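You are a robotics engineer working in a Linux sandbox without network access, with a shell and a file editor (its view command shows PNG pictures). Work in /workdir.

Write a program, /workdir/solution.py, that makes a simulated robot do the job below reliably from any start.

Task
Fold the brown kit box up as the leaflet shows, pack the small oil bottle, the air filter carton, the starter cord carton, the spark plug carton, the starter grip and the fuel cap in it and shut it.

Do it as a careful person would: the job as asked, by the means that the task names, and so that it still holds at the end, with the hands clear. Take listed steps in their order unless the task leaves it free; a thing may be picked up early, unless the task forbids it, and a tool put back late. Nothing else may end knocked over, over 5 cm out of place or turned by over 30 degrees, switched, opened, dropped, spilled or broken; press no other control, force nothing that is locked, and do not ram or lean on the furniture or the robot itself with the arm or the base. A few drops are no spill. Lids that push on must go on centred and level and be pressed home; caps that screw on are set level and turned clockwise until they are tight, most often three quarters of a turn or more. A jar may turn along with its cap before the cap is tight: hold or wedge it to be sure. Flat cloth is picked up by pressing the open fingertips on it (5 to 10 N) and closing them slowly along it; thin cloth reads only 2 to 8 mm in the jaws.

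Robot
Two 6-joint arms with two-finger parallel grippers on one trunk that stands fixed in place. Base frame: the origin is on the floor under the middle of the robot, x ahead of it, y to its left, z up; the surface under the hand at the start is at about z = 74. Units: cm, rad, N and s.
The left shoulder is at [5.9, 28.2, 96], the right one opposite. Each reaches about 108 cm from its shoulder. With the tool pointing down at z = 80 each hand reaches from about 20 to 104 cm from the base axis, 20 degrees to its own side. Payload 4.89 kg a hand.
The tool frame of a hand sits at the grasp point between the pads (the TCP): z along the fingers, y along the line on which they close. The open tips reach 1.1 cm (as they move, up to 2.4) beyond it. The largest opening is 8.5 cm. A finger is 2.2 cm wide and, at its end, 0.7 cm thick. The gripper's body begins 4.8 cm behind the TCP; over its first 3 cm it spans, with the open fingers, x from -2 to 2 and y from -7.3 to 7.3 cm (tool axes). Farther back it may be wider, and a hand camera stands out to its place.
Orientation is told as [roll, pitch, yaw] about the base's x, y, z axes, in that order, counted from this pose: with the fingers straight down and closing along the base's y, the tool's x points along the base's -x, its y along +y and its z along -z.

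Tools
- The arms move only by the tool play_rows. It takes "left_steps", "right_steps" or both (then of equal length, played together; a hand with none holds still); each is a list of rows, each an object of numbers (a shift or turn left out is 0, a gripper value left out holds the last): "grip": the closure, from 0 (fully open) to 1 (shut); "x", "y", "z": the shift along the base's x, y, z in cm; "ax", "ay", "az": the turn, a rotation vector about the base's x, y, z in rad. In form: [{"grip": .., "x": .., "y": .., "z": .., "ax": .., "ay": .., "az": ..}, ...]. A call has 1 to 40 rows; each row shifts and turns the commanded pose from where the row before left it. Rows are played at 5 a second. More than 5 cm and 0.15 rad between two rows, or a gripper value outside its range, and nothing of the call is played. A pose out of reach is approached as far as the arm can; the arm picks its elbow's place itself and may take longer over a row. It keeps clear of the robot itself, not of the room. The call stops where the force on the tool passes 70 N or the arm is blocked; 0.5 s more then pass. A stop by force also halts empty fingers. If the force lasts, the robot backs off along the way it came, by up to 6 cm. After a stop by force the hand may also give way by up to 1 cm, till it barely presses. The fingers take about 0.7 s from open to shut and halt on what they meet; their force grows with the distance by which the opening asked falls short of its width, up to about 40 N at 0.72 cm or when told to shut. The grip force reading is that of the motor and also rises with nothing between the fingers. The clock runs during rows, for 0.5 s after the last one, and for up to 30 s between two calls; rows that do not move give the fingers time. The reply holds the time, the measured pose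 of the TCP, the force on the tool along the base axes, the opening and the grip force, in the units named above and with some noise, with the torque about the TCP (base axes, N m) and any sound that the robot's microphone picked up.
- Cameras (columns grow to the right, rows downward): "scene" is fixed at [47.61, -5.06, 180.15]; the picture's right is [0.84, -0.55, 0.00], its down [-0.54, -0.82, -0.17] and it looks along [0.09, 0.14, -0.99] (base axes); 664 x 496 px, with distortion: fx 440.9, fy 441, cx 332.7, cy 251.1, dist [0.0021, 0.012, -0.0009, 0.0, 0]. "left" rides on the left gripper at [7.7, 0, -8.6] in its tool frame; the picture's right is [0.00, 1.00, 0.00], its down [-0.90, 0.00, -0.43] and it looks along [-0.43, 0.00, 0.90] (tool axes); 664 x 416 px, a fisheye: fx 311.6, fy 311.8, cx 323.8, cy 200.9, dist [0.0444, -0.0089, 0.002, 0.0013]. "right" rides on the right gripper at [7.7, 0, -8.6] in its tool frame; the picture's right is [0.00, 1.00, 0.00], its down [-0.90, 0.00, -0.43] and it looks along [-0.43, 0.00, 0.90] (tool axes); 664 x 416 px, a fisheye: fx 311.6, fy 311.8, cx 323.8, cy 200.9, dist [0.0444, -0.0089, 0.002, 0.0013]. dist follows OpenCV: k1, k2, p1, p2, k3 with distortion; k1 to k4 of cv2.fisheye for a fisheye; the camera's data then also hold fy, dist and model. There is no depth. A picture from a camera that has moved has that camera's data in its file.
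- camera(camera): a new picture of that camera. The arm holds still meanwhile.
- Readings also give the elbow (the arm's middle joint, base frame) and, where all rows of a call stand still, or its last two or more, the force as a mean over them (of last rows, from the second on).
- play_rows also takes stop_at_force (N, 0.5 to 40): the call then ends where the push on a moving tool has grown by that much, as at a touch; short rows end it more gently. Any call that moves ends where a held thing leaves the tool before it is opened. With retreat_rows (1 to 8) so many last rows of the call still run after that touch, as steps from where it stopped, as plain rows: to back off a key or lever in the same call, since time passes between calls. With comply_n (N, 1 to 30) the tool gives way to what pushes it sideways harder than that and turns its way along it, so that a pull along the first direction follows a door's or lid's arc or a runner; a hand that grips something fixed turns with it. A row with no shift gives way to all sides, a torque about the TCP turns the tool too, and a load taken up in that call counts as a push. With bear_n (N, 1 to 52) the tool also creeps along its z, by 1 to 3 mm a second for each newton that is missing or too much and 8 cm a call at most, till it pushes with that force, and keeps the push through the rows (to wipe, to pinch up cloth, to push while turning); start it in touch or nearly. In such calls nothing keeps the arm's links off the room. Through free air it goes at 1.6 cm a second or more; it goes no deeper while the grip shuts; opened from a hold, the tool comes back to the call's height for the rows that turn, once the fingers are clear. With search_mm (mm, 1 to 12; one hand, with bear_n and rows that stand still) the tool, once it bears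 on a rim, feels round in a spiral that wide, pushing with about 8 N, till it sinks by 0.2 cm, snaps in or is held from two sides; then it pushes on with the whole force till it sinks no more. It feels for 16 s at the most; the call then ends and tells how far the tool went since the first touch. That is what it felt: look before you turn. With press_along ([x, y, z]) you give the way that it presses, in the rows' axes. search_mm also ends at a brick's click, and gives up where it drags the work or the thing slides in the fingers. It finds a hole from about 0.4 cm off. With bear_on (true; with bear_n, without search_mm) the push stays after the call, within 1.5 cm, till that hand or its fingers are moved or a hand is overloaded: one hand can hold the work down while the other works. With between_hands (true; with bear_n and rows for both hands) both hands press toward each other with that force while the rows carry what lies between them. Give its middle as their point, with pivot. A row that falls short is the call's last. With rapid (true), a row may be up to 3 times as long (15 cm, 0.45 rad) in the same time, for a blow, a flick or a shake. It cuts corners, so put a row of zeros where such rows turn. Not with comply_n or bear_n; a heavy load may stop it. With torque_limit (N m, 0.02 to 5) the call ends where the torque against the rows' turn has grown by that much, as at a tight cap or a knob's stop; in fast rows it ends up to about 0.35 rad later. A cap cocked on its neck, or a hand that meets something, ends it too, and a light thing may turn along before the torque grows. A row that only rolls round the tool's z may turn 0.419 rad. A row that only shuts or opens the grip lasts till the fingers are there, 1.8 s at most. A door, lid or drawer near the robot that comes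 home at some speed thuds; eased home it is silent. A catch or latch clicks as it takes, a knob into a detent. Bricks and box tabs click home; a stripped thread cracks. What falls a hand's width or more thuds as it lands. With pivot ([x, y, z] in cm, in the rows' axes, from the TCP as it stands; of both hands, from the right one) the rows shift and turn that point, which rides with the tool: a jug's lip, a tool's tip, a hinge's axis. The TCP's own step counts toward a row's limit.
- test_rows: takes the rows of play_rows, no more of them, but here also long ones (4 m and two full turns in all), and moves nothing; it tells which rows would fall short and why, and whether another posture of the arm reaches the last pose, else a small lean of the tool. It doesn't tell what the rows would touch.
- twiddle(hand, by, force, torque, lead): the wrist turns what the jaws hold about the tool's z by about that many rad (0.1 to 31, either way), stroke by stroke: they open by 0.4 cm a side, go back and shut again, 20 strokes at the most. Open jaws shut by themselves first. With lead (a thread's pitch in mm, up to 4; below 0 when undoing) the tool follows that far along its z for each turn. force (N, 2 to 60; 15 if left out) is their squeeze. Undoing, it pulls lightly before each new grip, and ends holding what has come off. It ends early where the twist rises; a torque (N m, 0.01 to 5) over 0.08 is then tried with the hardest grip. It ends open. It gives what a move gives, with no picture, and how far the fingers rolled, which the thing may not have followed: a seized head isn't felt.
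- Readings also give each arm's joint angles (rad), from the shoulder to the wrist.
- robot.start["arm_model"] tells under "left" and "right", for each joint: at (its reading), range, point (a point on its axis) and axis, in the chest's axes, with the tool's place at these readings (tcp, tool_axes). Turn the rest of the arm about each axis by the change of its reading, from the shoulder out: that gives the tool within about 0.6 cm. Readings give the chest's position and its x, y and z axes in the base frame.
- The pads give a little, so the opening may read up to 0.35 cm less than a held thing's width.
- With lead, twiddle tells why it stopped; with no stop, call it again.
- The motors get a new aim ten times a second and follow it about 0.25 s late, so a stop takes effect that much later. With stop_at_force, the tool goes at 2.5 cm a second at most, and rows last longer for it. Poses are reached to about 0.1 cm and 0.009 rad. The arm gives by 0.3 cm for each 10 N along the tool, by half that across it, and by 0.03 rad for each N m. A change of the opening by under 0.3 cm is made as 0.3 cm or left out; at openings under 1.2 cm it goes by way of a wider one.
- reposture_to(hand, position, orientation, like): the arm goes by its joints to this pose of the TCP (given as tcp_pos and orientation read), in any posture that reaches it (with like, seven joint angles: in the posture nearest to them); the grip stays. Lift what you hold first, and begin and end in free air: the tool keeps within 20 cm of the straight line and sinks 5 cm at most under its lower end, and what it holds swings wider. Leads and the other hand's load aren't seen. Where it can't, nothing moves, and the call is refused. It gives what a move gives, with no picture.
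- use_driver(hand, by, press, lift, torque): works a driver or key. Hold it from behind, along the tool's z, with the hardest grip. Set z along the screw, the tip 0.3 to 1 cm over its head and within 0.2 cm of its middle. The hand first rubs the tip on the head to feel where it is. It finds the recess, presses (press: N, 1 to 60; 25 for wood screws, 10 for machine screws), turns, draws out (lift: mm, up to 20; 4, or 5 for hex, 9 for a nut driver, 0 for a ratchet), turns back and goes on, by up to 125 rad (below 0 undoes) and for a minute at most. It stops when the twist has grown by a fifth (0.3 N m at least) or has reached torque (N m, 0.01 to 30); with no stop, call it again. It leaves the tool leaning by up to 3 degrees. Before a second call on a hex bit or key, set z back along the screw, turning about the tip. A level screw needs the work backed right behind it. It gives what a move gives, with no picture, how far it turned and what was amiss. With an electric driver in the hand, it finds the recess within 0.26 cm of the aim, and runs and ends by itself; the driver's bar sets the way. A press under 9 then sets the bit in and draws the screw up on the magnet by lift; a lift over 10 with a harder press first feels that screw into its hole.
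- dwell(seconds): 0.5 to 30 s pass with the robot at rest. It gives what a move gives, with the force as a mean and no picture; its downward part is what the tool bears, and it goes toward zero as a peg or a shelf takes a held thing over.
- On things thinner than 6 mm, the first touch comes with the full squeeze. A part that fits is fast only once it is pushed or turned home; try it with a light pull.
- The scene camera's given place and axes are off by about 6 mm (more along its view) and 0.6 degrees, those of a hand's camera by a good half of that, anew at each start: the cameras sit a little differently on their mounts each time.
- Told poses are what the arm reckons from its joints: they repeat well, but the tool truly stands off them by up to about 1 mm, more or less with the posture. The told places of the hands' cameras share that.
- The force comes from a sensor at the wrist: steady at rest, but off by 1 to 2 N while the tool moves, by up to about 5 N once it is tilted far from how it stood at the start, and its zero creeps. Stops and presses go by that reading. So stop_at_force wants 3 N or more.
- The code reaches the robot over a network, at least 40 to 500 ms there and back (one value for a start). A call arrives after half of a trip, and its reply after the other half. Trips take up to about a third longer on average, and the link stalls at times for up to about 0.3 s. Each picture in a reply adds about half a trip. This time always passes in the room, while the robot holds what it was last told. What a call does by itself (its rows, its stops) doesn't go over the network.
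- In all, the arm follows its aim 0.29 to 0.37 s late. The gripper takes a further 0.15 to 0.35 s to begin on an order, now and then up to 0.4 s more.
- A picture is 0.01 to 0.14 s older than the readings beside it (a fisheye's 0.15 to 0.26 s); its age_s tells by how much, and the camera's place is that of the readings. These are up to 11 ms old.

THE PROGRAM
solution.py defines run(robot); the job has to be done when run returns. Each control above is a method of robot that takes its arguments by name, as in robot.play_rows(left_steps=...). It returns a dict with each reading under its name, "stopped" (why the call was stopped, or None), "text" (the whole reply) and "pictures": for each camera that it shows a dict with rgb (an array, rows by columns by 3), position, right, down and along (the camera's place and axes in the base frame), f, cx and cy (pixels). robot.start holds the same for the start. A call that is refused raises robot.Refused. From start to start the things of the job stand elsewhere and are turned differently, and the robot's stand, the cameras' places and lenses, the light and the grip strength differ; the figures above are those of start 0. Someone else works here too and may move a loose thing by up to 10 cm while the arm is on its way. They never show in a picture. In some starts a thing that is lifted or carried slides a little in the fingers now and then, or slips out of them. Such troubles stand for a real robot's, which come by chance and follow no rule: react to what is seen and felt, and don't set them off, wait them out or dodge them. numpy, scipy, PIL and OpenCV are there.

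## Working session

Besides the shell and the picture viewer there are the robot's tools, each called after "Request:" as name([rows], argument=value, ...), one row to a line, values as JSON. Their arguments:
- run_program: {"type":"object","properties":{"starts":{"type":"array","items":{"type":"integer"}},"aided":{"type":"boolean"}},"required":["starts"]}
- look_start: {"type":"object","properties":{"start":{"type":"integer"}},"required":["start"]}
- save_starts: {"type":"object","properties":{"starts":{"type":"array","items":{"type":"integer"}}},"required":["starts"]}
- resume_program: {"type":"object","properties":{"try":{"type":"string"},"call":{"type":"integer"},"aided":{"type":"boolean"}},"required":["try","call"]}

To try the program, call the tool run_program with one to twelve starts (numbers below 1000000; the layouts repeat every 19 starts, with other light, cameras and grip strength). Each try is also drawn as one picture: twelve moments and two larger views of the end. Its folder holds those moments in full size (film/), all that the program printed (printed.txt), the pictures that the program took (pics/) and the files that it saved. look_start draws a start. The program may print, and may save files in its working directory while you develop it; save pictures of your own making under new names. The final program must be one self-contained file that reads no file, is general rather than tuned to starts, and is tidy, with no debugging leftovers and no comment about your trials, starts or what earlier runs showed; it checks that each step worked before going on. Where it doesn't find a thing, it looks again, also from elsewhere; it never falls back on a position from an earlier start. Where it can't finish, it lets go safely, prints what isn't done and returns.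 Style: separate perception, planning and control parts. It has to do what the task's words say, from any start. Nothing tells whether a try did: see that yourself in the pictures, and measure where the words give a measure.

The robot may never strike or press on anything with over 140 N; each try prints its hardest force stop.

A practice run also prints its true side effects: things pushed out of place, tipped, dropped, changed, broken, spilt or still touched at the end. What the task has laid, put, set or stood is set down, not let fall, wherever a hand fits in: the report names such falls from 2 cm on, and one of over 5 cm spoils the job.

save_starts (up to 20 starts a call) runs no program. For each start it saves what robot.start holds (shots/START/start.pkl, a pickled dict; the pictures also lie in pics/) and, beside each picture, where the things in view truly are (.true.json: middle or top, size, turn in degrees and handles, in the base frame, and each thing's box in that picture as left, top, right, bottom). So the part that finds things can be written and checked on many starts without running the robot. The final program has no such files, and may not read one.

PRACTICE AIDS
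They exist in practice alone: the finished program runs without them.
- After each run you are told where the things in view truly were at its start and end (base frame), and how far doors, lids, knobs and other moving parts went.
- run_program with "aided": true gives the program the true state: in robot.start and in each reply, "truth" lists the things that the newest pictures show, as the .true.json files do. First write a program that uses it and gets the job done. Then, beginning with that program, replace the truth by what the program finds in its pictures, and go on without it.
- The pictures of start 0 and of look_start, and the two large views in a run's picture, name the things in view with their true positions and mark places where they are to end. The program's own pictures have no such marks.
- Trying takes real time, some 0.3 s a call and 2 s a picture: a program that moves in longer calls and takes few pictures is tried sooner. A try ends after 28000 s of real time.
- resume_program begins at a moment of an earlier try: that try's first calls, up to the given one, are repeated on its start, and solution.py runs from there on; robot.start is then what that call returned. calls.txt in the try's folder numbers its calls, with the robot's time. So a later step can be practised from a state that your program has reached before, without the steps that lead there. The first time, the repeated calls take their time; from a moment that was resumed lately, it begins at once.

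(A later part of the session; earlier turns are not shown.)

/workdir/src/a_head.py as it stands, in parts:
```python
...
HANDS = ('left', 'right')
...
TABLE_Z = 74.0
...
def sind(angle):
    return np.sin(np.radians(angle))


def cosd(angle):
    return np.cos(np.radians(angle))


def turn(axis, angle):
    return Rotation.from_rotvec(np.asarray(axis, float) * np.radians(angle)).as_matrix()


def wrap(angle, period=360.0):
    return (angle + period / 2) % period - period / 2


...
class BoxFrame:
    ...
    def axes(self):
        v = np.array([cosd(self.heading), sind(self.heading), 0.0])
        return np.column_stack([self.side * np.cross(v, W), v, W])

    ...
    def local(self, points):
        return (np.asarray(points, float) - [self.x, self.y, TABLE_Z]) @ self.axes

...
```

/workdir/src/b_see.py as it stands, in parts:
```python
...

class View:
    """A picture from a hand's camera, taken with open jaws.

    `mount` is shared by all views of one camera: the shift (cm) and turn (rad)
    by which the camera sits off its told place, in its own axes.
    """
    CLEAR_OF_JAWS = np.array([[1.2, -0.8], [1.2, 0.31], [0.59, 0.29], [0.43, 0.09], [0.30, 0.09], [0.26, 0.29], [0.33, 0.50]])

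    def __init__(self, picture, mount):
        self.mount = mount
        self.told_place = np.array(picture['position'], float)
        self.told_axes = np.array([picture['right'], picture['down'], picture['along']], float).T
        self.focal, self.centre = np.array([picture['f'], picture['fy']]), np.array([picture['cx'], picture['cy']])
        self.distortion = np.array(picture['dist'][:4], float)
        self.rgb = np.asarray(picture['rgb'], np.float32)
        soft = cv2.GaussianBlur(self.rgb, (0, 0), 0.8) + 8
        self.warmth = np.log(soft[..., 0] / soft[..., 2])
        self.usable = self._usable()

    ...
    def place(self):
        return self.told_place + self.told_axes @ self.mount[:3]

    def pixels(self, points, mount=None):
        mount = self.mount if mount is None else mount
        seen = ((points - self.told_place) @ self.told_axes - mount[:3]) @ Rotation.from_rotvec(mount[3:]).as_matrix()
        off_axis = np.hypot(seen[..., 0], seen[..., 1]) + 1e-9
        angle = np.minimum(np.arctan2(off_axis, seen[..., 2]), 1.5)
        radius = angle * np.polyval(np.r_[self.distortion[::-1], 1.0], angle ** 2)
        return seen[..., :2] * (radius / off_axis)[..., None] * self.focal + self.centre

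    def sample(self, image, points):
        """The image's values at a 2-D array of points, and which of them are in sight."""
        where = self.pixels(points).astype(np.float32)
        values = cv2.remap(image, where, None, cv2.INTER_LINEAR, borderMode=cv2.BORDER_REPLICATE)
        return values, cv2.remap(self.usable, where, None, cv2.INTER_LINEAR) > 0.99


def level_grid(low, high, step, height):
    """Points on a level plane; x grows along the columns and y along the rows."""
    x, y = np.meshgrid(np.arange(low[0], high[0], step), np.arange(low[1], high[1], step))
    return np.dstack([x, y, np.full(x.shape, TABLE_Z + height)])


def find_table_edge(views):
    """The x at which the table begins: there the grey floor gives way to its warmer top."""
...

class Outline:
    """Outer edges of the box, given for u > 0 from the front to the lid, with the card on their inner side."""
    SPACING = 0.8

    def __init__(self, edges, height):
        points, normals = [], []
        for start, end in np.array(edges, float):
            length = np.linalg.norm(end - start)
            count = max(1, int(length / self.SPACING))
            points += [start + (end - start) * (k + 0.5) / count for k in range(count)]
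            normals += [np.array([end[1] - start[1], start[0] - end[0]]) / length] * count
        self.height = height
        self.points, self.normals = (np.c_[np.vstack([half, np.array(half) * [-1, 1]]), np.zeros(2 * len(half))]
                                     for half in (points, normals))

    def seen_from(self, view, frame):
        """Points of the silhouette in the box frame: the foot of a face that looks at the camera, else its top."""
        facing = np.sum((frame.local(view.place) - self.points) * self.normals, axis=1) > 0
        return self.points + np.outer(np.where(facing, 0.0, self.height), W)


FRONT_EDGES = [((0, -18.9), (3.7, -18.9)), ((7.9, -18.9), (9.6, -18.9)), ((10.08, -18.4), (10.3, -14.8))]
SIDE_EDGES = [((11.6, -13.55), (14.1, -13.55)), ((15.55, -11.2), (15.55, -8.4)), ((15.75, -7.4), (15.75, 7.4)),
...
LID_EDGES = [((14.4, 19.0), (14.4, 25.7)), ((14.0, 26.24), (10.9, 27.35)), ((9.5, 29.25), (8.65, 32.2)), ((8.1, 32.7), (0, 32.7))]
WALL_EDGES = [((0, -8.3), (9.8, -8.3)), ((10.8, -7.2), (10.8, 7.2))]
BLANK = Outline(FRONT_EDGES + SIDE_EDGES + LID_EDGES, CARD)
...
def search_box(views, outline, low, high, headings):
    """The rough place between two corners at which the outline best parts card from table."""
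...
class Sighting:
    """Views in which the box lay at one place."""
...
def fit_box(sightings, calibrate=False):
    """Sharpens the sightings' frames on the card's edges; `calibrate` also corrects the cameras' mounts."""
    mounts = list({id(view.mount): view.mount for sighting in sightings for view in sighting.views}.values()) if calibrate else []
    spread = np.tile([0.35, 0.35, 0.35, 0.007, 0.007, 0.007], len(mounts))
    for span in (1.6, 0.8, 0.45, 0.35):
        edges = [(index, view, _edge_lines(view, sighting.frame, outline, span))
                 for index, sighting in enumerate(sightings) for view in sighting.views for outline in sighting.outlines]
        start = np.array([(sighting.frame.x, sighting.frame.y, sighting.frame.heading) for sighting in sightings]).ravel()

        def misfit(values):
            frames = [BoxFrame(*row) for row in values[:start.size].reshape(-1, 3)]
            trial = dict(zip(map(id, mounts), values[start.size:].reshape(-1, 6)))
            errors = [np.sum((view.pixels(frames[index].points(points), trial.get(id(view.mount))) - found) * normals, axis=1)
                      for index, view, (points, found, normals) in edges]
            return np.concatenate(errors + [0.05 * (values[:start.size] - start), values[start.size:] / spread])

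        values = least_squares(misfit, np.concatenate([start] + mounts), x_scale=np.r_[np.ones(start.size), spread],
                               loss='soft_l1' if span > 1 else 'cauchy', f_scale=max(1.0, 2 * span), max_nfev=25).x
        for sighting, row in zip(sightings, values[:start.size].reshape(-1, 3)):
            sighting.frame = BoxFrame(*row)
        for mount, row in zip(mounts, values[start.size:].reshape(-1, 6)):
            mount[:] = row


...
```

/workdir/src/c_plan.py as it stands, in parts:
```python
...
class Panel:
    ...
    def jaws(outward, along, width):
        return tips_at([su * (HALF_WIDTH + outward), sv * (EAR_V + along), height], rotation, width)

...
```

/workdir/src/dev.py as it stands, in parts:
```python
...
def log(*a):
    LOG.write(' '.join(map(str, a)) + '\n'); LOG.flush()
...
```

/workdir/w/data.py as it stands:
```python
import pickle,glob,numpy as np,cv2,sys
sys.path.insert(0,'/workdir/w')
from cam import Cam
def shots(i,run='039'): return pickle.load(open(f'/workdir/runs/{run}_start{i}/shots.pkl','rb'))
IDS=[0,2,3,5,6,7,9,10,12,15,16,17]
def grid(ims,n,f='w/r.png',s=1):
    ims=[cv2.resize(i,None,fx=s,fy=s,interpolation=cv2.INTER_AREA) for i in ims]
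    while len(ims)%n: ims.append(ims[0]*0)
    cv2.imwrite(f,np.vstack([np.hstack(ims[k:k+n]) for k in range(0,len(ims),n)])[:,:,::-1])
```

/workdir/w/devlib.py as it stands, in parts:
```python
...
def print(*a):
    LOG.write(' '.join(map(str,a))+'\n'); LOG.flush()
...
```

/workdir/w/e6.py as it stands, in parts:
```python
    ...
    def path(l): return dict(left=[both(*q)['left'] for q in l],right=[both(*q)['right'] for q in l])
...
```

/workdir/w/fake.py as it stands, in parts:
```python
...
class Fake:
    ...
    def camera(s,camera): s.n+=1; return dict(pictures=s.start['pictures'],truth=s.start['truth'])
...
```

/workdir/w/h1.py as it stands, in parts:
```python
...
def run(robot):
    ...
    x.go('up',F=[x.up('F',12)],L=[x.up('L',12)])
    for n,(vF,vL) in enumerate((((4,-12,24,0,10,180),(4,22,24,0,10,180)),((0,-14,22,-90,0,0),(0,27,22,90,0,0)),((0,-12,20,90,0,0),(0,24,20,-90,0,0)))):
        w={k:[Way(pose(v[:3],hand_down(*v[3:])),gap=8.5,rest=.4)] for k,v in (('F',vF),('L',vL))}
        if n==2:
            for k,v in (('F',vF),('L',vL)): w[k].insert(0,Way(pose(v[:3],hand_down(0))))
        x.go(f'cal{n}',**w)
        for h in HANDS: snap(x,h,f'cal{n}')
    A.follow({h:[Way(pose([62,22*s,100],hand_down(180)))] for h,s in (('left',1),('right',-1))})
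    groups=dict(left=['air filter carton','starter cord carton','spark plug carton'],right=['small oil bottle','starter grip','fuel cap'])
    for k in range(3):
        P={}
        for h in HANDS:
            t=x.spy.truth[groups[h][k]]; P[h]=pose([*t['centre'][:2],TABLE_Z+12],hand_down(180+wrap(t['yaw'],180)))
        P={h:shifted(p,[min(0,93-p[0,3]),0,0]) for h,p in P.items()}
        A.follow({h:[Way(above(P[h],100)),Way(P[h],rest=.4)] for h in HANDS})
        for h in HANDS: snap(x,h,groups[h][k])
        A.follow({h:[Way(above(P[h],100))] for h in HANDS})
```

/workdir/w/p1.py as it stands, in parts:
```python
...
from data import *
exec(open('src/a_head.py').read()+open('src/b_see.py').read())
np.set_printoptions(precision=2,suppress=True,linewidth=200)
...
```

```bash
cd /workdir && python - <<'E'
s=open('src/b_see.py').read()
i=s.index('FRONT_EDGES ='); j=s.index('WALL_EDGES =')
s=s[:i]+'''FRONT_EDGES = [((0, -18.8), (3.7, -18.8)), ((7.9, -18.8), (9.6, -18.8)), ((10.08, -18.3), (10.3, -14.8))]
SIDE_EDGES = [((11.6, -13.7), (14.1, -13.7)), ((15.55, -11.2), (15.55, -8.4)), ((15.75, -7.4), (15.75, 7.4)),
              ((15.55, 8.4), (15.55, 11.2)), ((14.1, 13.7), (12.3, 13.7))]
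LID_EDGES = [((14.45, 19.1), (14.45, 25.8)), ((14.0, 26.4), (10.9, 27.6)), ((9.5, 29.35), (8.65, 32.3)), ((8.1, 32.8), (0, 32.8))]
'''+s[j:]
open('src/b_see.py','w').write(s)
E
cat > src/b_see2.py <<'E'

# ----------------------------------------------------------------------------
# Perception: the parts
# ----------------------------------------------------------------------------

def block(left, right, near, far):
    return np.array([(left, near), (right, near), (right, far), (left, far)], float)


def disc(radius):
    angles = np.arange(0, 360, 20)
    return radius * np.c_[cosd(angles), sind(angles)]


@dataclass(frozen=True, eq=False)
class Part:
    """A part as it lies on the table.

    `patches` are the convex pieces that show its colour, each with its lowest
    and highest level. The jaws take it across its width, `grasp` from its middle.
    """
    name: str
    length: float
    width: float
    height: float
    colour: str
    patches: tuple
    grasp: float = 0.0

    @property
    def round(self):
        return self.length == self.width


def carton(name, length, width, height, colour):
    return Part(name, length, width, height, colour, ((block(-length / 2, length / 2, -width / 2, width / 2), 0.0, height),))


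BOTTLE = Part('oil bottle', 8.0, 3.6, 2.1, 'dark', ((block(-3.35, 1.45, -1.35, 1.35), 2.1, 2.1), (block(2.7, 4.0, -0.8, 0.8), 0.6, 1.6)), -0.7)
FILTER = carton('air filter carton', 5.8, 4.2, 2.0, 'blue')
CORD = carton('starter cord carton', 6.6, 3.0, 2.0, 'green')
PLUG = carton('spark plug carton', 8.0, 2.2, 2.2, 'yellow')
GRIP = Part('starter grip', 6.2, 3.0, 1.8, 'dark', ((block(-3.1, 3.1, 0.3, 1.45), 0.2, 1.6), (block(-0.8, 0.8, -1.45, 0.3), 0.2, 1.6)))
CAP = Part('fuel cap', 4.1, 4.1, 2.1, 'red', ((disc(2.03), 0.0, 1.6),))
PARTS = (BOTTLE, FILTER, CORD, PLUG, GRIP, CAP)


@dataclass(frozen=True)
class Found:
    """Where a part was seen, and how well its shape matched (0 to 1)."""
    x: float
    y: float
    heading: float
    match: float

    @property
    def xy(self):
        return np.array([self.x, self.y])


def colour_mask(rgb, seen, colour):
    red, green, blue = np.moveaxis(np.log(cv2.GaussianBlur(rgb, (0, 0), 0.7) + 6), -1, 0)
    masks = {'blue': (blue - red > 0.4) & (blue - green > 0.15),
             'green': (green - red > 0.25) & (green - blue > 0.12),
             'yellow': (green - blue > 0.85) & (red - green < 0.42) & (red > green - 0.1),
             'red': (red - green > 0.65) & (red - blue > 0.6)}
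    if colour != 'dark':
        return masks[colour] & seen
    brightest = np.maximum(np.maximum(red, green), blue)
    return (brightest < np.median(brightest[seen]) - 0.62) & (abs(red - blue) < 0.45) & ~masks['green'] & seen


class PartMatcher:
    """Matches a part's shape to the blobs of its colour in one view."""

    def __init__(self, view, part, low, high, step, floor=0.0):
        self.part, self.low, self.step = part, np.array(low, float), step
        self.eye, self.floor = view.place - TABLE_Z * W, floor
        rgb, self.seen = view.sample(view.rgb, level_grid(low, high, step, floor + part.height))
        mask = colour_mask(rgb, self.seen, part.colour) if self.seen.any() else self.seen
        size = 2 * int(round(0.4 / step)) + 1
        self.mask = cv2.morphologyEx(mask.astype(np.uint8), cv2.MORPH_CLOSE, cv2.getStructuringElement(cv2.MORPH_ELLIPSE, (size, size)))

    def matches(self):
        area = sum(cv2.contourArea(np.float32(corners)) for corners, _, _ in self.part.patches) / self.step ** 2
        _, _, stats, middles = cv2.connectedComponentsWithStats(self.mask)
        return [self._settle(self.low + middle * self.step)
                for middle, size in zip(middles[1:], stats[1:, cv2.CC_STAT_AREA]) if 0.45 * area < size < 2.6 * area]

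    def _settle(self, middle):
        own_middle = np.average([corners.mean(0) for corners, _, _ in self.part.patches], axis=0,
                                weights=[cv2.contourArea(np.float32(corners)) for corners, _, _ in self.part.patches])
        starts = [np.r_[middle - turn(W, angle)[:2, :2] @ own_middle, angle] for angle in range(0, 1 if self.part.round else 360, 12)]
        place = max(starts, key=self._overlap)
        best = self._overlap(place)
        moves = np.vstack([np.diag([1, 1, 14.0]), -np.diag([1, 1, 14.0])])
        for size in (0.5, 0.25, 0.12, 0.06):
            while True:
                score, index = max((self._overlap(place + size * move), index) for index, move in enumerate(moves))
                if score <= best + 1e-4:
                    break
                best, place = score, place + size * moves[index]
        return Found(*place, best)

    def _overlap(self, place):
        """Shared over joint area of the part's silhouette and the mask round it."""
        reach = int(6.0 / self.step)
        corner = np.round((place[:2] - self.low) / self.step).astype(int) - reach
        if corner.min() < 0 or (corner + 2 * reach > self.mask.shape[::-1]).any():
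            return 0.0
        shape = np.zeros((8 * reach, 8 * reach), np.uint8)
        for corners, bottom, top in self.part.patches:
            placed = corners @ turn(W, place[2])[:2, :2].T + place[:2] - self.eye[:2]
            drop = self.eye[2] - self.floor
            spots = np.vstack([self.eye[:2] + placed * (drop - self.part.height) / (drop - level) for level in (bottom, top)])
            cells = ((spots - self.low) / self.step - corner) * 4 + 1.5
            cv2.fillConvexPoly(shape, cv2.convexHull(np.round(cells * 8).astype(np.int32)), 255, shift=3)
        shape = cv2.resize(shape, (2 * reach, 2 * reach), interpolation=cv2.INTER_AREA) / 255.0
        size = 2 * int(0.9 / self.step) + 1
        window = np.s_[corner[1]:corner[1] + 2 * reach, corner[0]:corner[0] + 2 * reach]
        mask = self.mask[window] * cv2.dilate((shape > 0).astype(np.uint8), np.ones((size, size), np.uint8))
        return float(np.minimum(shape, mask).sum() / np.maximum(shape, mask).sum())


def find_part(views, part, low, high, step, floor=0.0):
    """The best supported match of a part between two corners, or None."""
    margin = 6.5
    matches = [match for view in views
               for match in PartMatcher(view, part, np.subtract(low, margin), np.add(high, margin), step, floor).matches()
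               if match.match > 0.62]

    def backing(found):
        return sum((other.match - 0.55) ** 2 for other in matches if np.linalg.norm(other.xy - found.xy) < 2.0) + 0.01 * found.match

    return max(matches, key=backing, default=None)
E
cat > w/p2.py <<'E'
import sys,time; sys.path.insert(0,'w')
from p1 import *
exec(open('src/b_see2.py').read())
def tn(p): return 'small oil bottle' if p is BOTTLE else p.name
def e2(f,t,p): return 'none' if f is None else '%.1f,%.1f,%d/%.2f'%(f.x-t['centre'][0],f.y-t['centre'][1],0 if p.round else wrap(f.heading-t['yaw'],180 if len(p.patches)==1 else 360),f.match)
for i in IDS:
    S=shots(i); M={h:np.zeros(6) for h in HANDS}; Vs=[View(s['pic'],M[s['hand']]) for s in S]
    e=find_table_edge(Vs[:6]); f=search_box(Vs[:6],BLANK,(40,-30),(95,30),range(0,360,3))
    a=Sighting(Vs[:6],(BLANK,),f); fit_box([a],True); t0=time.time(); o=f'{i:2d} '; o2='   '; o3='   '
    for p in PARTS:
        t=S[5]['truth'][tn(p)]; o+='%-22s'%e2(find_part(Vs[:6],p,(e,-62),(e+65,62),.16),t,p)
        ms=[m for v in Vs[:6] for m in PartMatcher(v,p,(e-6.5,-68),(e+71,68),.16).matches()]; good=[m.match for m in ms if np.linalg.norm(m.xy-t['centre'][:2])<2]; bad=[m.match for m in ms if np.linalg.norm(m.xy-t['centre'][:2])>=2]
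        o3+='%-22s'%(' '.join('%d'%(g*100) for g in good)+' |%d'%(100*max(bad,default=0)))
    t1=time.time()
    for p in PARTS:
        k=[k for k,s in enumerate(S) if s['tag']==tn(p)][0]; t=S[k]['truth'][tn(p)]; c=np.array(t['centre'][:2]); o2+='%-22s'%e2(find_part([Vs[k]],p,c-11,c+11,.08),t,p)
    print(o,'%.1f %.1f'%((t1-t0)/2,time.time()-t1)); print(o3); print(o2)
E
python w/p2.py
```

```text
 0 -0.8,-17.5,165/0.63   0.1,0.1,0/0.67        -0.4,0.1,-7/0.68      -0.0,0.0,0/0.78       0.0,0.2,1/0.84        0.1,0.1,0/0.88         1.7 0.2
    |62                  64 54 67 65 |0        68 60 56 |0           63 65 70 77 |0        63 82 80 83 |56       79 87 62 36 86 |0     
   0.2,0.2,0/0.78        0.2,0.0,0/0.95        -0.0,0.1,0/0.96       0.0,0.0,0/0.92        -0.1,0.1,0/0.82       0.0,0.1,0/0.94        
 2 0.1,0.0,-2/0.71       none                  none                  0.2,0.0,-2/0.82       0.1,0.1,-1/0.88       -0.0,-0.0,0/0.86       1.5 0.2
   62 58 66 70 |64       50 49 50 |0           56 62 |0              82 |0                 28 84 85 87 |51       82 82 85 80 |0        
   0.2,0.1,-1/0.74       0.1,0.1,0/0.90        -0.0,0.1,0/0.90       0.1,0.0,0/0.87        0.1,-0.0,0/0.86       -0.0,-0.1,0/0.91      
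 3 14.5,10.4,25/0.76     none                  -0.3,-0.4,-5/0.62     none                  -0.1,-0.2,-1/0.85     -0.1,-0.2,0/0.87       1.5 0.2
   57 66 |75             55 62 44 |0           53 62 61 62 |0        44 57 |0              81 67 84 85 |50       44 85 86 |0           
   -0.0,-0.2,0/0.84      -0.1,-0.2,0/0.94      -0.1,-0.0,0/0.91      -0.1,-0.2,0/0.94      -0.1,-0.1,0/0.84      -0.0,-0.0,0/0.94      
 5 19.5,6.2,93/0.72      -0.1,-0.0,0/0.85      -0.4,0.2,9/0.66       -0.1,0.0,-2/0.70      0.1,0.1,0/0.83        0.1,0.1,0/0.88         1.5 0.2
   56 61 |71             85 59 61 |0           62 55 64 65 |0        69 68 |0              65 82 80 81 |54       82 84 88 82 |0        
   0.1,0.1,0/0.84        0.0,-0.0,0/0.91       -0.1,-0.0,0/0.94      -0.2,-0.1,0/0.91      0.0,0.1,1/0.80        0.1,0.1,0/0.94        
 6 9.0,-7.4,36/0.63      none                  none                  -0.1,0.0,-1/0.78      -0.0,0.0,0/0.88       -0.0,-0.1,0/0.87       1.4 0.3
   57 |63                57 |0                 53 |0                 77 62 63 |0           64 85 84 87 |69       76 85 87 86 |0        
   0.2,-0.1,0/0.81       -0.1,0.1,-1/0.81      -0.1,0.1,0/0.86       -0.1,0.0,1/0.93       -0.0,0.0,0/0.86       -0.1,0.1,0/0.95       
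 7 3.1,-7.0,-164/0.73    none                  -0.5,-0.1,-9/0.62     -0.1,0.1,5/0.68       0.2,-0.2,0/0.83       0.0,-0.0,0/0.89        1.5 0.2
    |73                  42 |0                 61 57 58 53 |0        68 65 |0              69 81 82 82 |35       87 89 36 84 87 |0     
   none                  -0.0,-0.1,0/0.90      -0.0,-0.1,0/0.90      -0.0,-0.1,0/0.87      none                  0.2,-0.1,0/0.96       
 9 -39.5,-3.8,-48/0.75   0.1,-0.1,0/0.72       -0.6,-0.1,2/0.62      -0.1,0.0,0/0.72       -0.0,-0.0,0/0.84      0.1,0.1,0/0.86         1.5 0.2
   65 54 |74             69 63 73 68 |0        62 |0                 53 52 71 70 |0        68 83 81 84 |53       63 86 30 83 83 |0     
   -0.3,1.8,-179/0.65    0.1,-0.0,0/0.94       0.2,0.1,0/0.95        0.0,-0.1,1/0.85       -0.0,0.1,0/0.87       0.1,0.1,0/0.95        
10 15.3,17.5,114/0.66    -0.1,-1.0,-2/0.62     -0.1,-0.6,0/0.64      -0.1,0.1,1/0.75       0.0,0.1,1/0.87        0.1,0.2,0/0.92         1.5 0.2
   54 |65                62 41 52 |0           63 57 |0              71 74 72 |0           86 76 86 69 82 |45    74 86 92 84 |0        
   0.0,0.0,0/0.84        -0.0,-0.1,-1/0.94     -0.1,-0.1,0/0.92      -0.1,0.0,0/0.80       -0.0,-0.0,0/0.85      0.1,0.0,0/0.94        
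12 -13.4,7.2,150/0.70    0.0,0.2,-7/0.68       0.1,0.1,2/0.74        none                  0.0,0.2,-1/0.85       -0.1,-0.1,0/0.84       1.7 0.2
    |69                  44 31 68 |0           49 72 67 |0            |32                  83 81 67 85 |57       79 82 84 82 |0        
   0.2,0.2,-1/0.76       0.0,0.0,0/0.95        0.1,0.1,0/0.94        0.0,0.0,0/0.92        -0.1,0.1,0/0.82       -0.1,0.0,0/0.93       
15 47.2,42.7,-177/0.71   -0.3,-0.1,-3/0.71     -0.1,-0.2,-1/0.83     -0.5,-0.2,-3/0.74     0.3,0.0,0/0.81        0.1,-0.1,0/0.88        1.5 0.2
   56 53 |71             52 70 72 |0           66 65 81 69 |0        64 74 42 |0           81 79 |64             78 88 79 |0           
   0.0,0.1,2/0.83        0.1,-0.1,0/0.92       0.1,-0.2,0/0.93       -0.1,0.1,1/0.79       -0.0,0.0,0/0.80       0.1,-0.1,0/0.93       
16 -10.3,6.4,103/0.75    -0.2,-0.0,7/0.65      -0.2,-0.2,8/0.68      -0.1,0.2,-4/0.78      0.1,-0.0,0/0.85       -0.1,-0.0,0/0.86       1.4 0.3
    |74                  62 64 |0              40 68 66 |0           77 70 66 |0           68 79 81 84 |61       79 85 84 |0           
   -0.0,0.2,0/0.84       -0.1,-0.1,0/0.93      -0.0,0.1,0/0.93       -0.0,0.2,0/0.91       0.2,0.1,-1/0.84       0.1,-0.0,0/0.93       
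17 -20.7,23.6,1/0.73     -0.7,-0.3,-6/0.65     0.2,0.2,1/0.62        0.4,-0.2,11/0.64      0.2,-0.1,0/0.84       0.0,-0.0,0/0.89        1.4 0.2
   55 |73                64 43 59 60 |0        62 |0                 63 59 60 |0           82 80 83 82 |67       75 88 84 |0           
   -0.0,0.0,1/0.84       0.1,-0.0,0/0.91       0.1,-0.1,1/0.94       -0.3,-0.0,4/0.64      -0.0,-0.1,0/0.86      0.1,-0.0,0/0.94       
```

```bash
cd /workdir && cat > w/p3.py <<'E'
import sys,time; sys.path.insert(0,'w')
from p1 import *
exec(open('src/b_see2.py').read())
def tn(p): return 'small oil bottle' if p is BOTTLE else p.name
ims=[]
for i in (2,3,6,7,12,17):
    S=shots(i); M={h:np.zeros(6) for h in HANDS}; Vs=[View(s['pic'],M[s['hand']]) for s in S[:6]]
    a=[];b=[]
    for p in PARTS[:4]:
        c=np.array(S[5]['truth'][tn(p)]['centre'][:2]); ks=[0,2,4] if c[1]>0 else [1,3,5]
        for k in ks:
            m=PartMatcher(Vs[k],p,c-20,c+20,.16); rgb,seen=Vs[k].sample(Vs[k].rgb,level_grid(c-20,c+20,.16,p.height))
            sl=np.s_[90:160,90:160]
            a.append((rgb*(.5+.5*seen[...,None]))[sl].astype(np.uint8)); b.append(np.dstack([m.mask[sl]*255]*3))
    ims+=a+b
grid(ims,12,s=1.4)
E
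python w/p3.py
```

```text
(no output)
```

View /workdir/w/r.png

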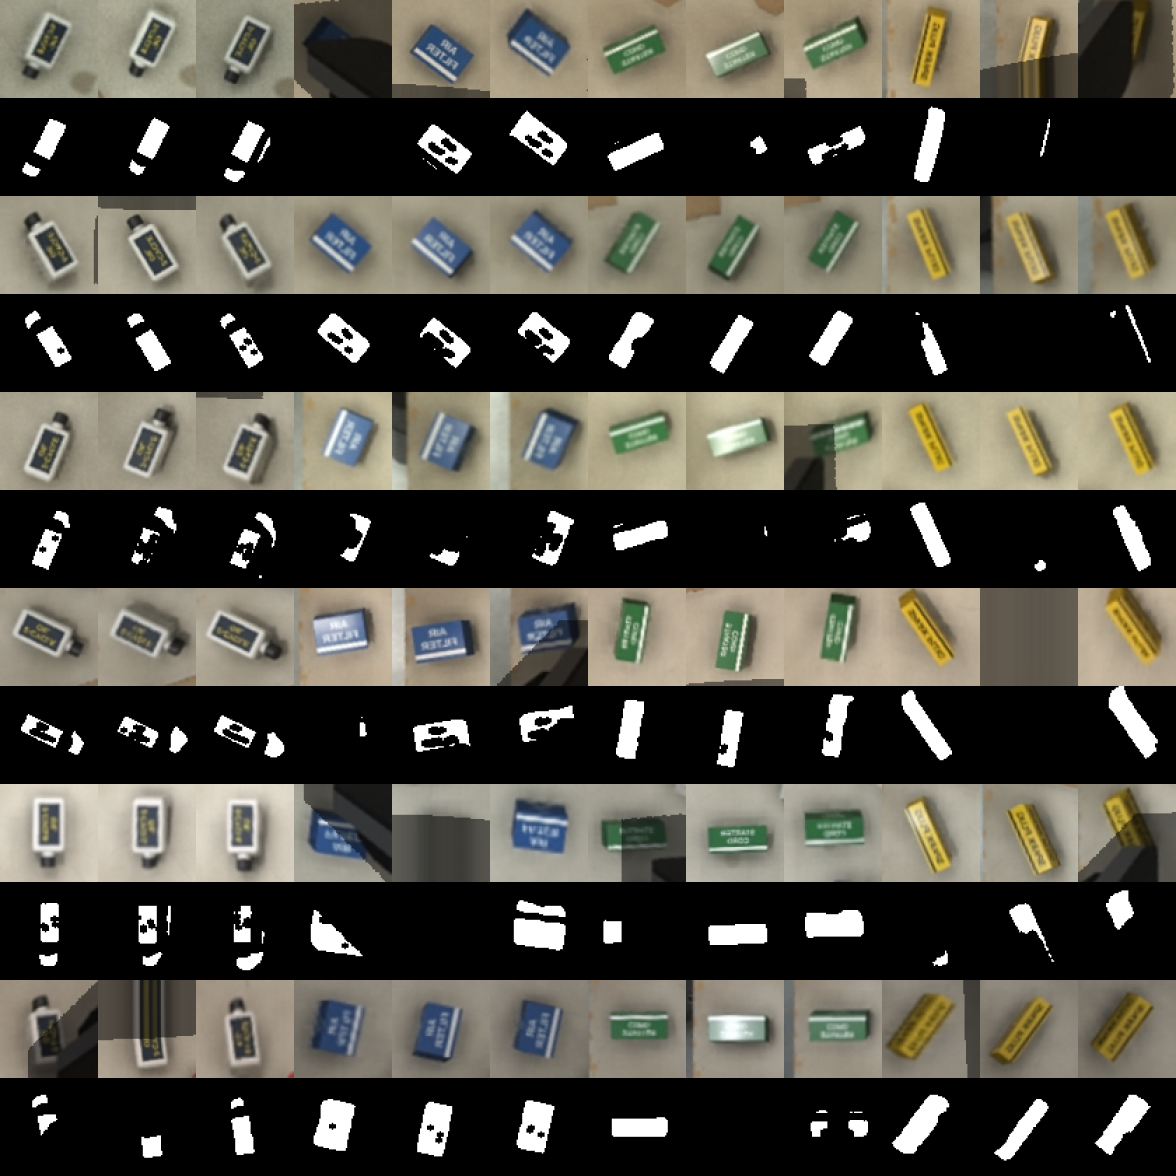

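```bash
cd /workdir && python - <<'E'
s=open('src/b_see.py').read()
s=s.replace('''class View:
    """A picture from a hand's camera, taken with open jaws.

    `mount` is shared by all views of one camera: the shift (cm) and turn (rad)
    by which the camera sits off its told place, in its own axes.
    """''','''class Camera:
    """What has been learnt about a hand's camera."""

    def __init__(self):
        self.mount = np.zeros(6)    # shift (cm) and turn (rad) from its told place, in its own axes
        self.tint = np.zeros(3)     # the bare table's log colour in its pictures, with a mean of zero


class View:
    """A picture from a hand's camera, taken with open jaws."""''')
s=s.replace('''    def __init__(self, picture, mount):
        self.mount = mount
''','''    def __init__(self, picture, camera):
        self.camera = camera
''')
s=s.replace('self.told_axes @ self.mount[:3]','self.told_axes @ self.camera.mount[:3]').replace('mount = self.mount if mount is None','mount = self.camera.mount if mount is None')
s=s.replace("mounts = list({id(view.mount): view.mount for sighting in sightings for view in sighting.views}.values()) if calibrate else []","cameras = list(dict.fromkeys(view.camera for sighting in sightings for view in sighting.views)) if calibrate else []")
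s=s.replace("len(mounts))","len(cameras))").replace("dict(zip(map(id, mounts), ","dict(zip(cameras, ").replace("trial.get(id(view.mount))","trial.get(view.camera)").replace("np.concatenate([start] + mounts)","np.concatenate([start] + [camera.mount for camera in cameras])")
s=s.replace('''        for mount, row in zip(mounts, values[start.size:].reshape(-1, 6)):
            mount[:] = row''','''        for camera, row in zip(cameras, values[start.size:].reshape(-1, 6)):
            camera.mount = row''')
s=s.replace('''class Outline:''','''def learn_tint(camera, views, table_edge, frame):
    """Takes the table's colour from the strips before and behind the flat blank."""
    grid = level_grid((table_edge + 3, -50), (table_edge + 35, 50), 1.0, 0.0)
    along = frame.local(grid)[..., 1]
    samples = [view.sample(view.rgb, grid) for view in views if view.camera is camera]
    colours = np.log(np.vstack([rgb[seen & ((along < -21) | (along > 35))] for rgb, seen in samples]) + 6)
    camera.tint = np.median(colours - colours.mean(1, keepdims=True), axis=0)


class Outline:''')
open('src/b_see.py','w').write(s)
s=open('src/b_see2.py').read()
i=s.index('def colour_mask'); j=s.index('    def matches(self):')
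s=s[:i]+'''def colour_mask(levels, seen, colour):
    """Which pixels have a colour; `levels` are log colours in which the table is grey."""
    red, green, blue = np.moveaxis(levels, -1, 0)
    masks = {'blue': (blue - red > 0.36) & (blue - green > 0.12),
             'green': (green - red > 0.14) & (2 * green - red - blue > 0.16),
             'yellow': (green - blue > 0.4) & (red - green < 0.42 * (green - blue)) & (red > green - 0.1),
             'red': (red - green > 0.55) & (red - blue > 0.45)}
    if colour != 'dark':
        return masks[colour] & seen
    brightest = levels.max(-1)
    return (brightest < np.median(brightest[seen]) - 0.55) & (red - blue < 0.4) & (blue - red < 0.75) & (green - red < 0.45) & seen


def filled(mask, smallest, largest):
    """The mask's blobs of a likely size, each grown to its convex hull."""
    hulls = [cv2.convexHull(contour) for contour in cv2.findContours(mask, cv2.RETR_EXTERNAL, cv2.CHAIN_APPROX_SIMPLE)[0]]
    result = np.zeros_like(mask)
    for hull in hulls:
        if smallest < cv2.contourArea(hull) < largest:
            cv2.fillConvexPoly(result, hull, 1)
    return result


class PartMatcher:
    """Matches a part's shape to the blobs of its colour in one view."""

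    def __init__(self, view, part, low, high, step, floor=0.0):
        self.part, self.low, self.step = part, np.array(low, float), step
        self.eye, self.floor = view.place - TABLE_Z * W, floor
        rgb, seen = view.sample(view.rgb, level_grid(low, high, step, floor + part.height))
        levels = np.log(cv2.GaussianBlur(rgb, (0, 0), 0.1 / step) + 6) - view.camera.tint
        mask = (colour_mask(levels, seen, part.colour) if seen.any() else seen).astype(np.uint8)
        mask = cv2.morphologyEx(mask, cv2.MORPH_OPEN, self._brush(0.1))
        self.mask = cv2.morphologyEx(mask, cv2.MORPH_CLOSE, self._brush(0.35 if part.colour == 'dark' else 0.6))
        if part is not GRIP:
            self.mask = filled(self.mask, 0.8 / step ** 2, 90 / step ** 2)

    def _brush(self, radius):
        return cv2.getStructuringElement(cv2.MORPH_ELLIPSE, (2 * int(round(radius / self.step)) + 1,) * 2)

'''+s[j:]
i=s.index('def find_part(')
s=s[:i]+'''def part_matches(view, part, low, high, step, floor):
    """Fair matches of a part in a view, but for blobs that the starter grip, of the same colour, explains better."""
    low, high = np.subtract(low, 6.5), np.add(high, 6.5)
    matches = [found for found in PartMatcher(view, part, low, high, step, floor).matches() if found.match > 0.6]
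    if part.colour == 'dark' and matches:
        rivals = PartMatcher(view, BOTTLE if part is GRIP else GRIP, low, high, step, floor).matches()
        matches = [found for found in matches
                   if not any(rival.match > found.match and np.linalg.norm(rival.xy - found.xy) < 2.5 for rival in rivals)]
    return matches


def find_part(views, part, low, high, step, floor=0.0):
    """The best supported match of a part between two corners, or None."""
    matches = [found for view in views for found in part_matches(view, part, low, high, step, floor)]

    def backing(found):
        return sum((other.match - 0.55) ** 2 for other in matches if np.linalg.norm(other.xy - found.xy) < 2.0) + 0.01 * found.match

    return max(matches, key=backing, default=None)
'''
open('src/b_see2.py','w').write(s)
for f in ('w/p1.py','w/p2.py','w/p3.py'):
    s=open(f).read().replace('np.zeros(6) for h','Camera() for h'); open(f,'w').write(s)
s=open('w/p2.py').read().replace("t0=time.time(); o=","[learn_tint(c,Vs[:6],e,a.frame) for c in M.values()]; t0=time.time(); o=").replace("PartMatcher(v,p,(e-6.5,-68),(e+71,68),.16).matches()","part_matches(v,p,(e,-62),(e+65,62),.16,0)"); open('w/p2.py','w').write(s)
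E
python w/p2.py
```

```text
 0 37.8,40.2,92/0.76     0.1,0.1,1/0.93        -0.2,0.1,1/0.93       -0.1,-0.0,0/0.92      -0.0,0.2,0/0.83       0.0,0.1,0/0.94         3.0 0.4
   68 |75                76 74 92 76 |0        89 89 93 |0           88 92 91 90 |0        65 82 78 83 |61       87 93 78 93 |0        
   0.2,0.2,-1/0.68       0.2,-0.0,0/0.96       -0.0,0.1,0/0.93       0.1,0.2,0/0.92        -0.1,0.1,1/0.78       0.0,0.0,0/0.96        
 2 -0.0,-0.0,0/0.73      0.2,0.2,0/0.95        0.0,0.2,0/0.95        0.1,0.2,0/0.91        -0.1,-0.1,-1/0.86     -0.1,-0.0,0/0.92       2.9 0.4
   73 73 69 |74          76 95 78 |0           94 92 66 94 |0        91 |0                 86 86 85 |60          86 88 92 87 |0        
   0.2,0.3,0/0.71        0.2,0.1,0/0.97        0.2,-0.0,0/0.93       0.1,-0.0,0/0.91       0.1,-0.0,0/0.83       0.0,-0.1,0/0.94       
 3 -0.1,-0.3,0/0.72      -0.0,-0.1,1/0.93      0.0,-0.3,-1/0.90      -0.3,-0.1,0/0.93      -0.1,-0.2,0/0.86      -0.1,-0.2,0/0.92       2.8 0.4
   70 72 |68             93 77 86 73 |0        78 83 90 77 |0        93 92 66 91 |0        83 68 84 86 |0        91 92 |0              
   0.0,-0.2,0/0.82       -0.0,-0.2,0/0.97      0.0,-0.1,-1/0.93      -0.1,-0.2,0/0.91      -0.1,-0.2,0/0.82      -0.0,-0.0,0/0.96      
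 5 35.6,49.5,-128/0.82   0.1,0.0,0/0.95        -0.1,0.1,0/0.95       -0.3,-0.0,0/0.95      0.1,0.1,0/0.82        0.1,0.1,0/0.94         3.0 0.3
   68 63 |82             95 89 72 93 |0        78 92 93 94 |0        95 95 |0              82 80 80 |69          87 91 93 88 |0        
   0.1,0.2,0/0.81        0.1,-0.1,-1/0.95      -0.1,0.1,0/0.94       -0.1,0.0,0/0.91       0.1,0.1,0/0.77        0.1,0.1,0/0.96        
 6 37.9,91.0,99/0.76     -0.0,0.3,-3/0.88      0.1,0.1,0/0.93        0.0,0.1,0/0.93        0.0,-0.0,0/0.87       -0.0,-0.1,0/0.93       2.5 0.5
   69 |75                76 88 71 74 |0        93 89 |0              93 91 88 92 |0        86 85 83 87 |0        81 92 93 92 |0        
   0.2,0.0,0/0.81        -0.0,0.1,0/0.95       -0.0,0.0,0/0.94       -0.1,-0.0,0/0.93      -0.0,0.0,0/0.84       -0.1,0.1,0/0.96       
 7 35.2,37.1,44/0.70     -0.2,-0.1,0/0.92      -0.1,-0.0,0/0.93      -0.1,0.2,0/0.94       0.2,-0.2,0/0.83       0.1,-0.0,0/0.94        2.7 0.3
    |69                  62 91 64 |0           83 83 93 90 |0        93 92 |0              69 79 83 82 |0        90 93 90 92 |0        
   none                  0.1,-0.1,0/0.96       -0.1,-0.1,0/0.94      0.1,-0.0,0/0.94       none                  0.2,-0.2,0/0.97       
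 9 -0.0,0.1,0/0.73       0.0,-0.1,0/0.94       -0.1,-0.2,9/0.76      0.0,0.0,1/0.93        0.1,0.1,1/0.85        0.1,0.0,0/0.92         2.9 0.3
   72 66 |71             90 77 94 85 |0        75 |0                 73 85 90 92 |0        85 81 85 |63          84 92 89 92 |0        
   0.2,0.0,-1/0.64       0.1,-0.1,0/0.95       0.2,0.1,1/0.94        0.1,0.0,0/0.93        -0.0,0.2,0/0.85       0.1,0.1,0/0.96        
10 31.9,36.9,-176/0.74   -0.0,0.1,-1/0.89      -0.1,-0.0,-4/0.81     0.0,0.2,1/0.94        0.1,0.1,0/0.88        0.1,0.2,0/0.95         2.5 0.3
    |73                  88 77 77 70 |0        80 81 |0              91 93 89 |0           86 87 69 79 |0        82 89 94 88 |0        
   0.0,0.1,0/0.81        -0.0,-0.1,0/0.97      -0.0,-0.1,0/0.93      -0.0,-0.1,0/0.92      -0.0,-0.0,0/0.84      0.1,-0.1,0/0.95       
12 14.9,65.1,-73/0.73    0.1,0.2,-4/0.91       0.1,0.1,2/0.90        0.0,0.1,-3/0.91       0.1,0.1,-2/0.85       -0.0,-0.1,0/0.89       2.7 0.3
    |73                  80 91 |0              80 89 84 |0           81 90 |0              83 67 84 |63          87 87 89 87 |0        
   0.1,0.0,-3/0.70       0.0,0.0,0/0.96        0.1,0.1,0/0.94        -0.0,0.1,0/0.92       -0.1,0.1,0/0.80       -0.1,0.0,0/0.95       
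15 36.0,38.7,-66/0.80    -0.3,-0.1,0/0.93      -0.1,-0.2,0/0.92      -0.2,0.0,0/0.95       0.2,0.1,0/0.81        0.1,-0.1,0/0.92        2.7 0.4
   71 72 |80             83 90 93 |0           81 86 92 92 |0        94 94 94 |0           80 77 |65             89 91 88 |0           
   0.0,-0.1,0/0.81       0.1,-0.1,0/0.95       0.1,-0.2,0/0.94       -0.0,0.1,0/0.92       0.0,-0.0,0/0.77       0.1,-0.1,0/0.96       
16 28.9,55.8,53/0.73     -0.1,0.1,0/0.94       0.0,0.1,-1/0.90       0.0,0.1,1/0.94        0.1,-0.1,0/0.84       0.1,0.1,0/0.88         2.9 0.5
    |72                  92 69 93 |0           80 90 79 |0           94 90 93 |0           80 84 82 |60          85 88 88 |0           
   -0.0,0.2,0/0.81       -0.1,-0.0,0/0.97      0.1,0.1,0/0.94        0.1,0.0,0/0.93        0.2,0.1,-2/0.78       0.1,-0.0,0/0.94       
17 24.9,58.7,158/0.68    -0.2,-0.3,1/0.77      0.0,0.0,1/0.91        -0.0,-0.2,0/0.91      0.2,-0.1,0/0.84       0.1,-0.0,0/0.92        2.9 0.3
   62 |68                76 70 75 74 |0        90 89 91 |0           89 87 90 |0           83 79 84 81 |0        80 91 87 |0           
   -0.0,0.0,1/0.80       0.1,-0.1,0/0.95       0.1,-0.1,0/0.95       -0.0,-0.0,0/0.95      -0.0,-0.1,0/0.84      0.1,0.0,0/0.95        
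```

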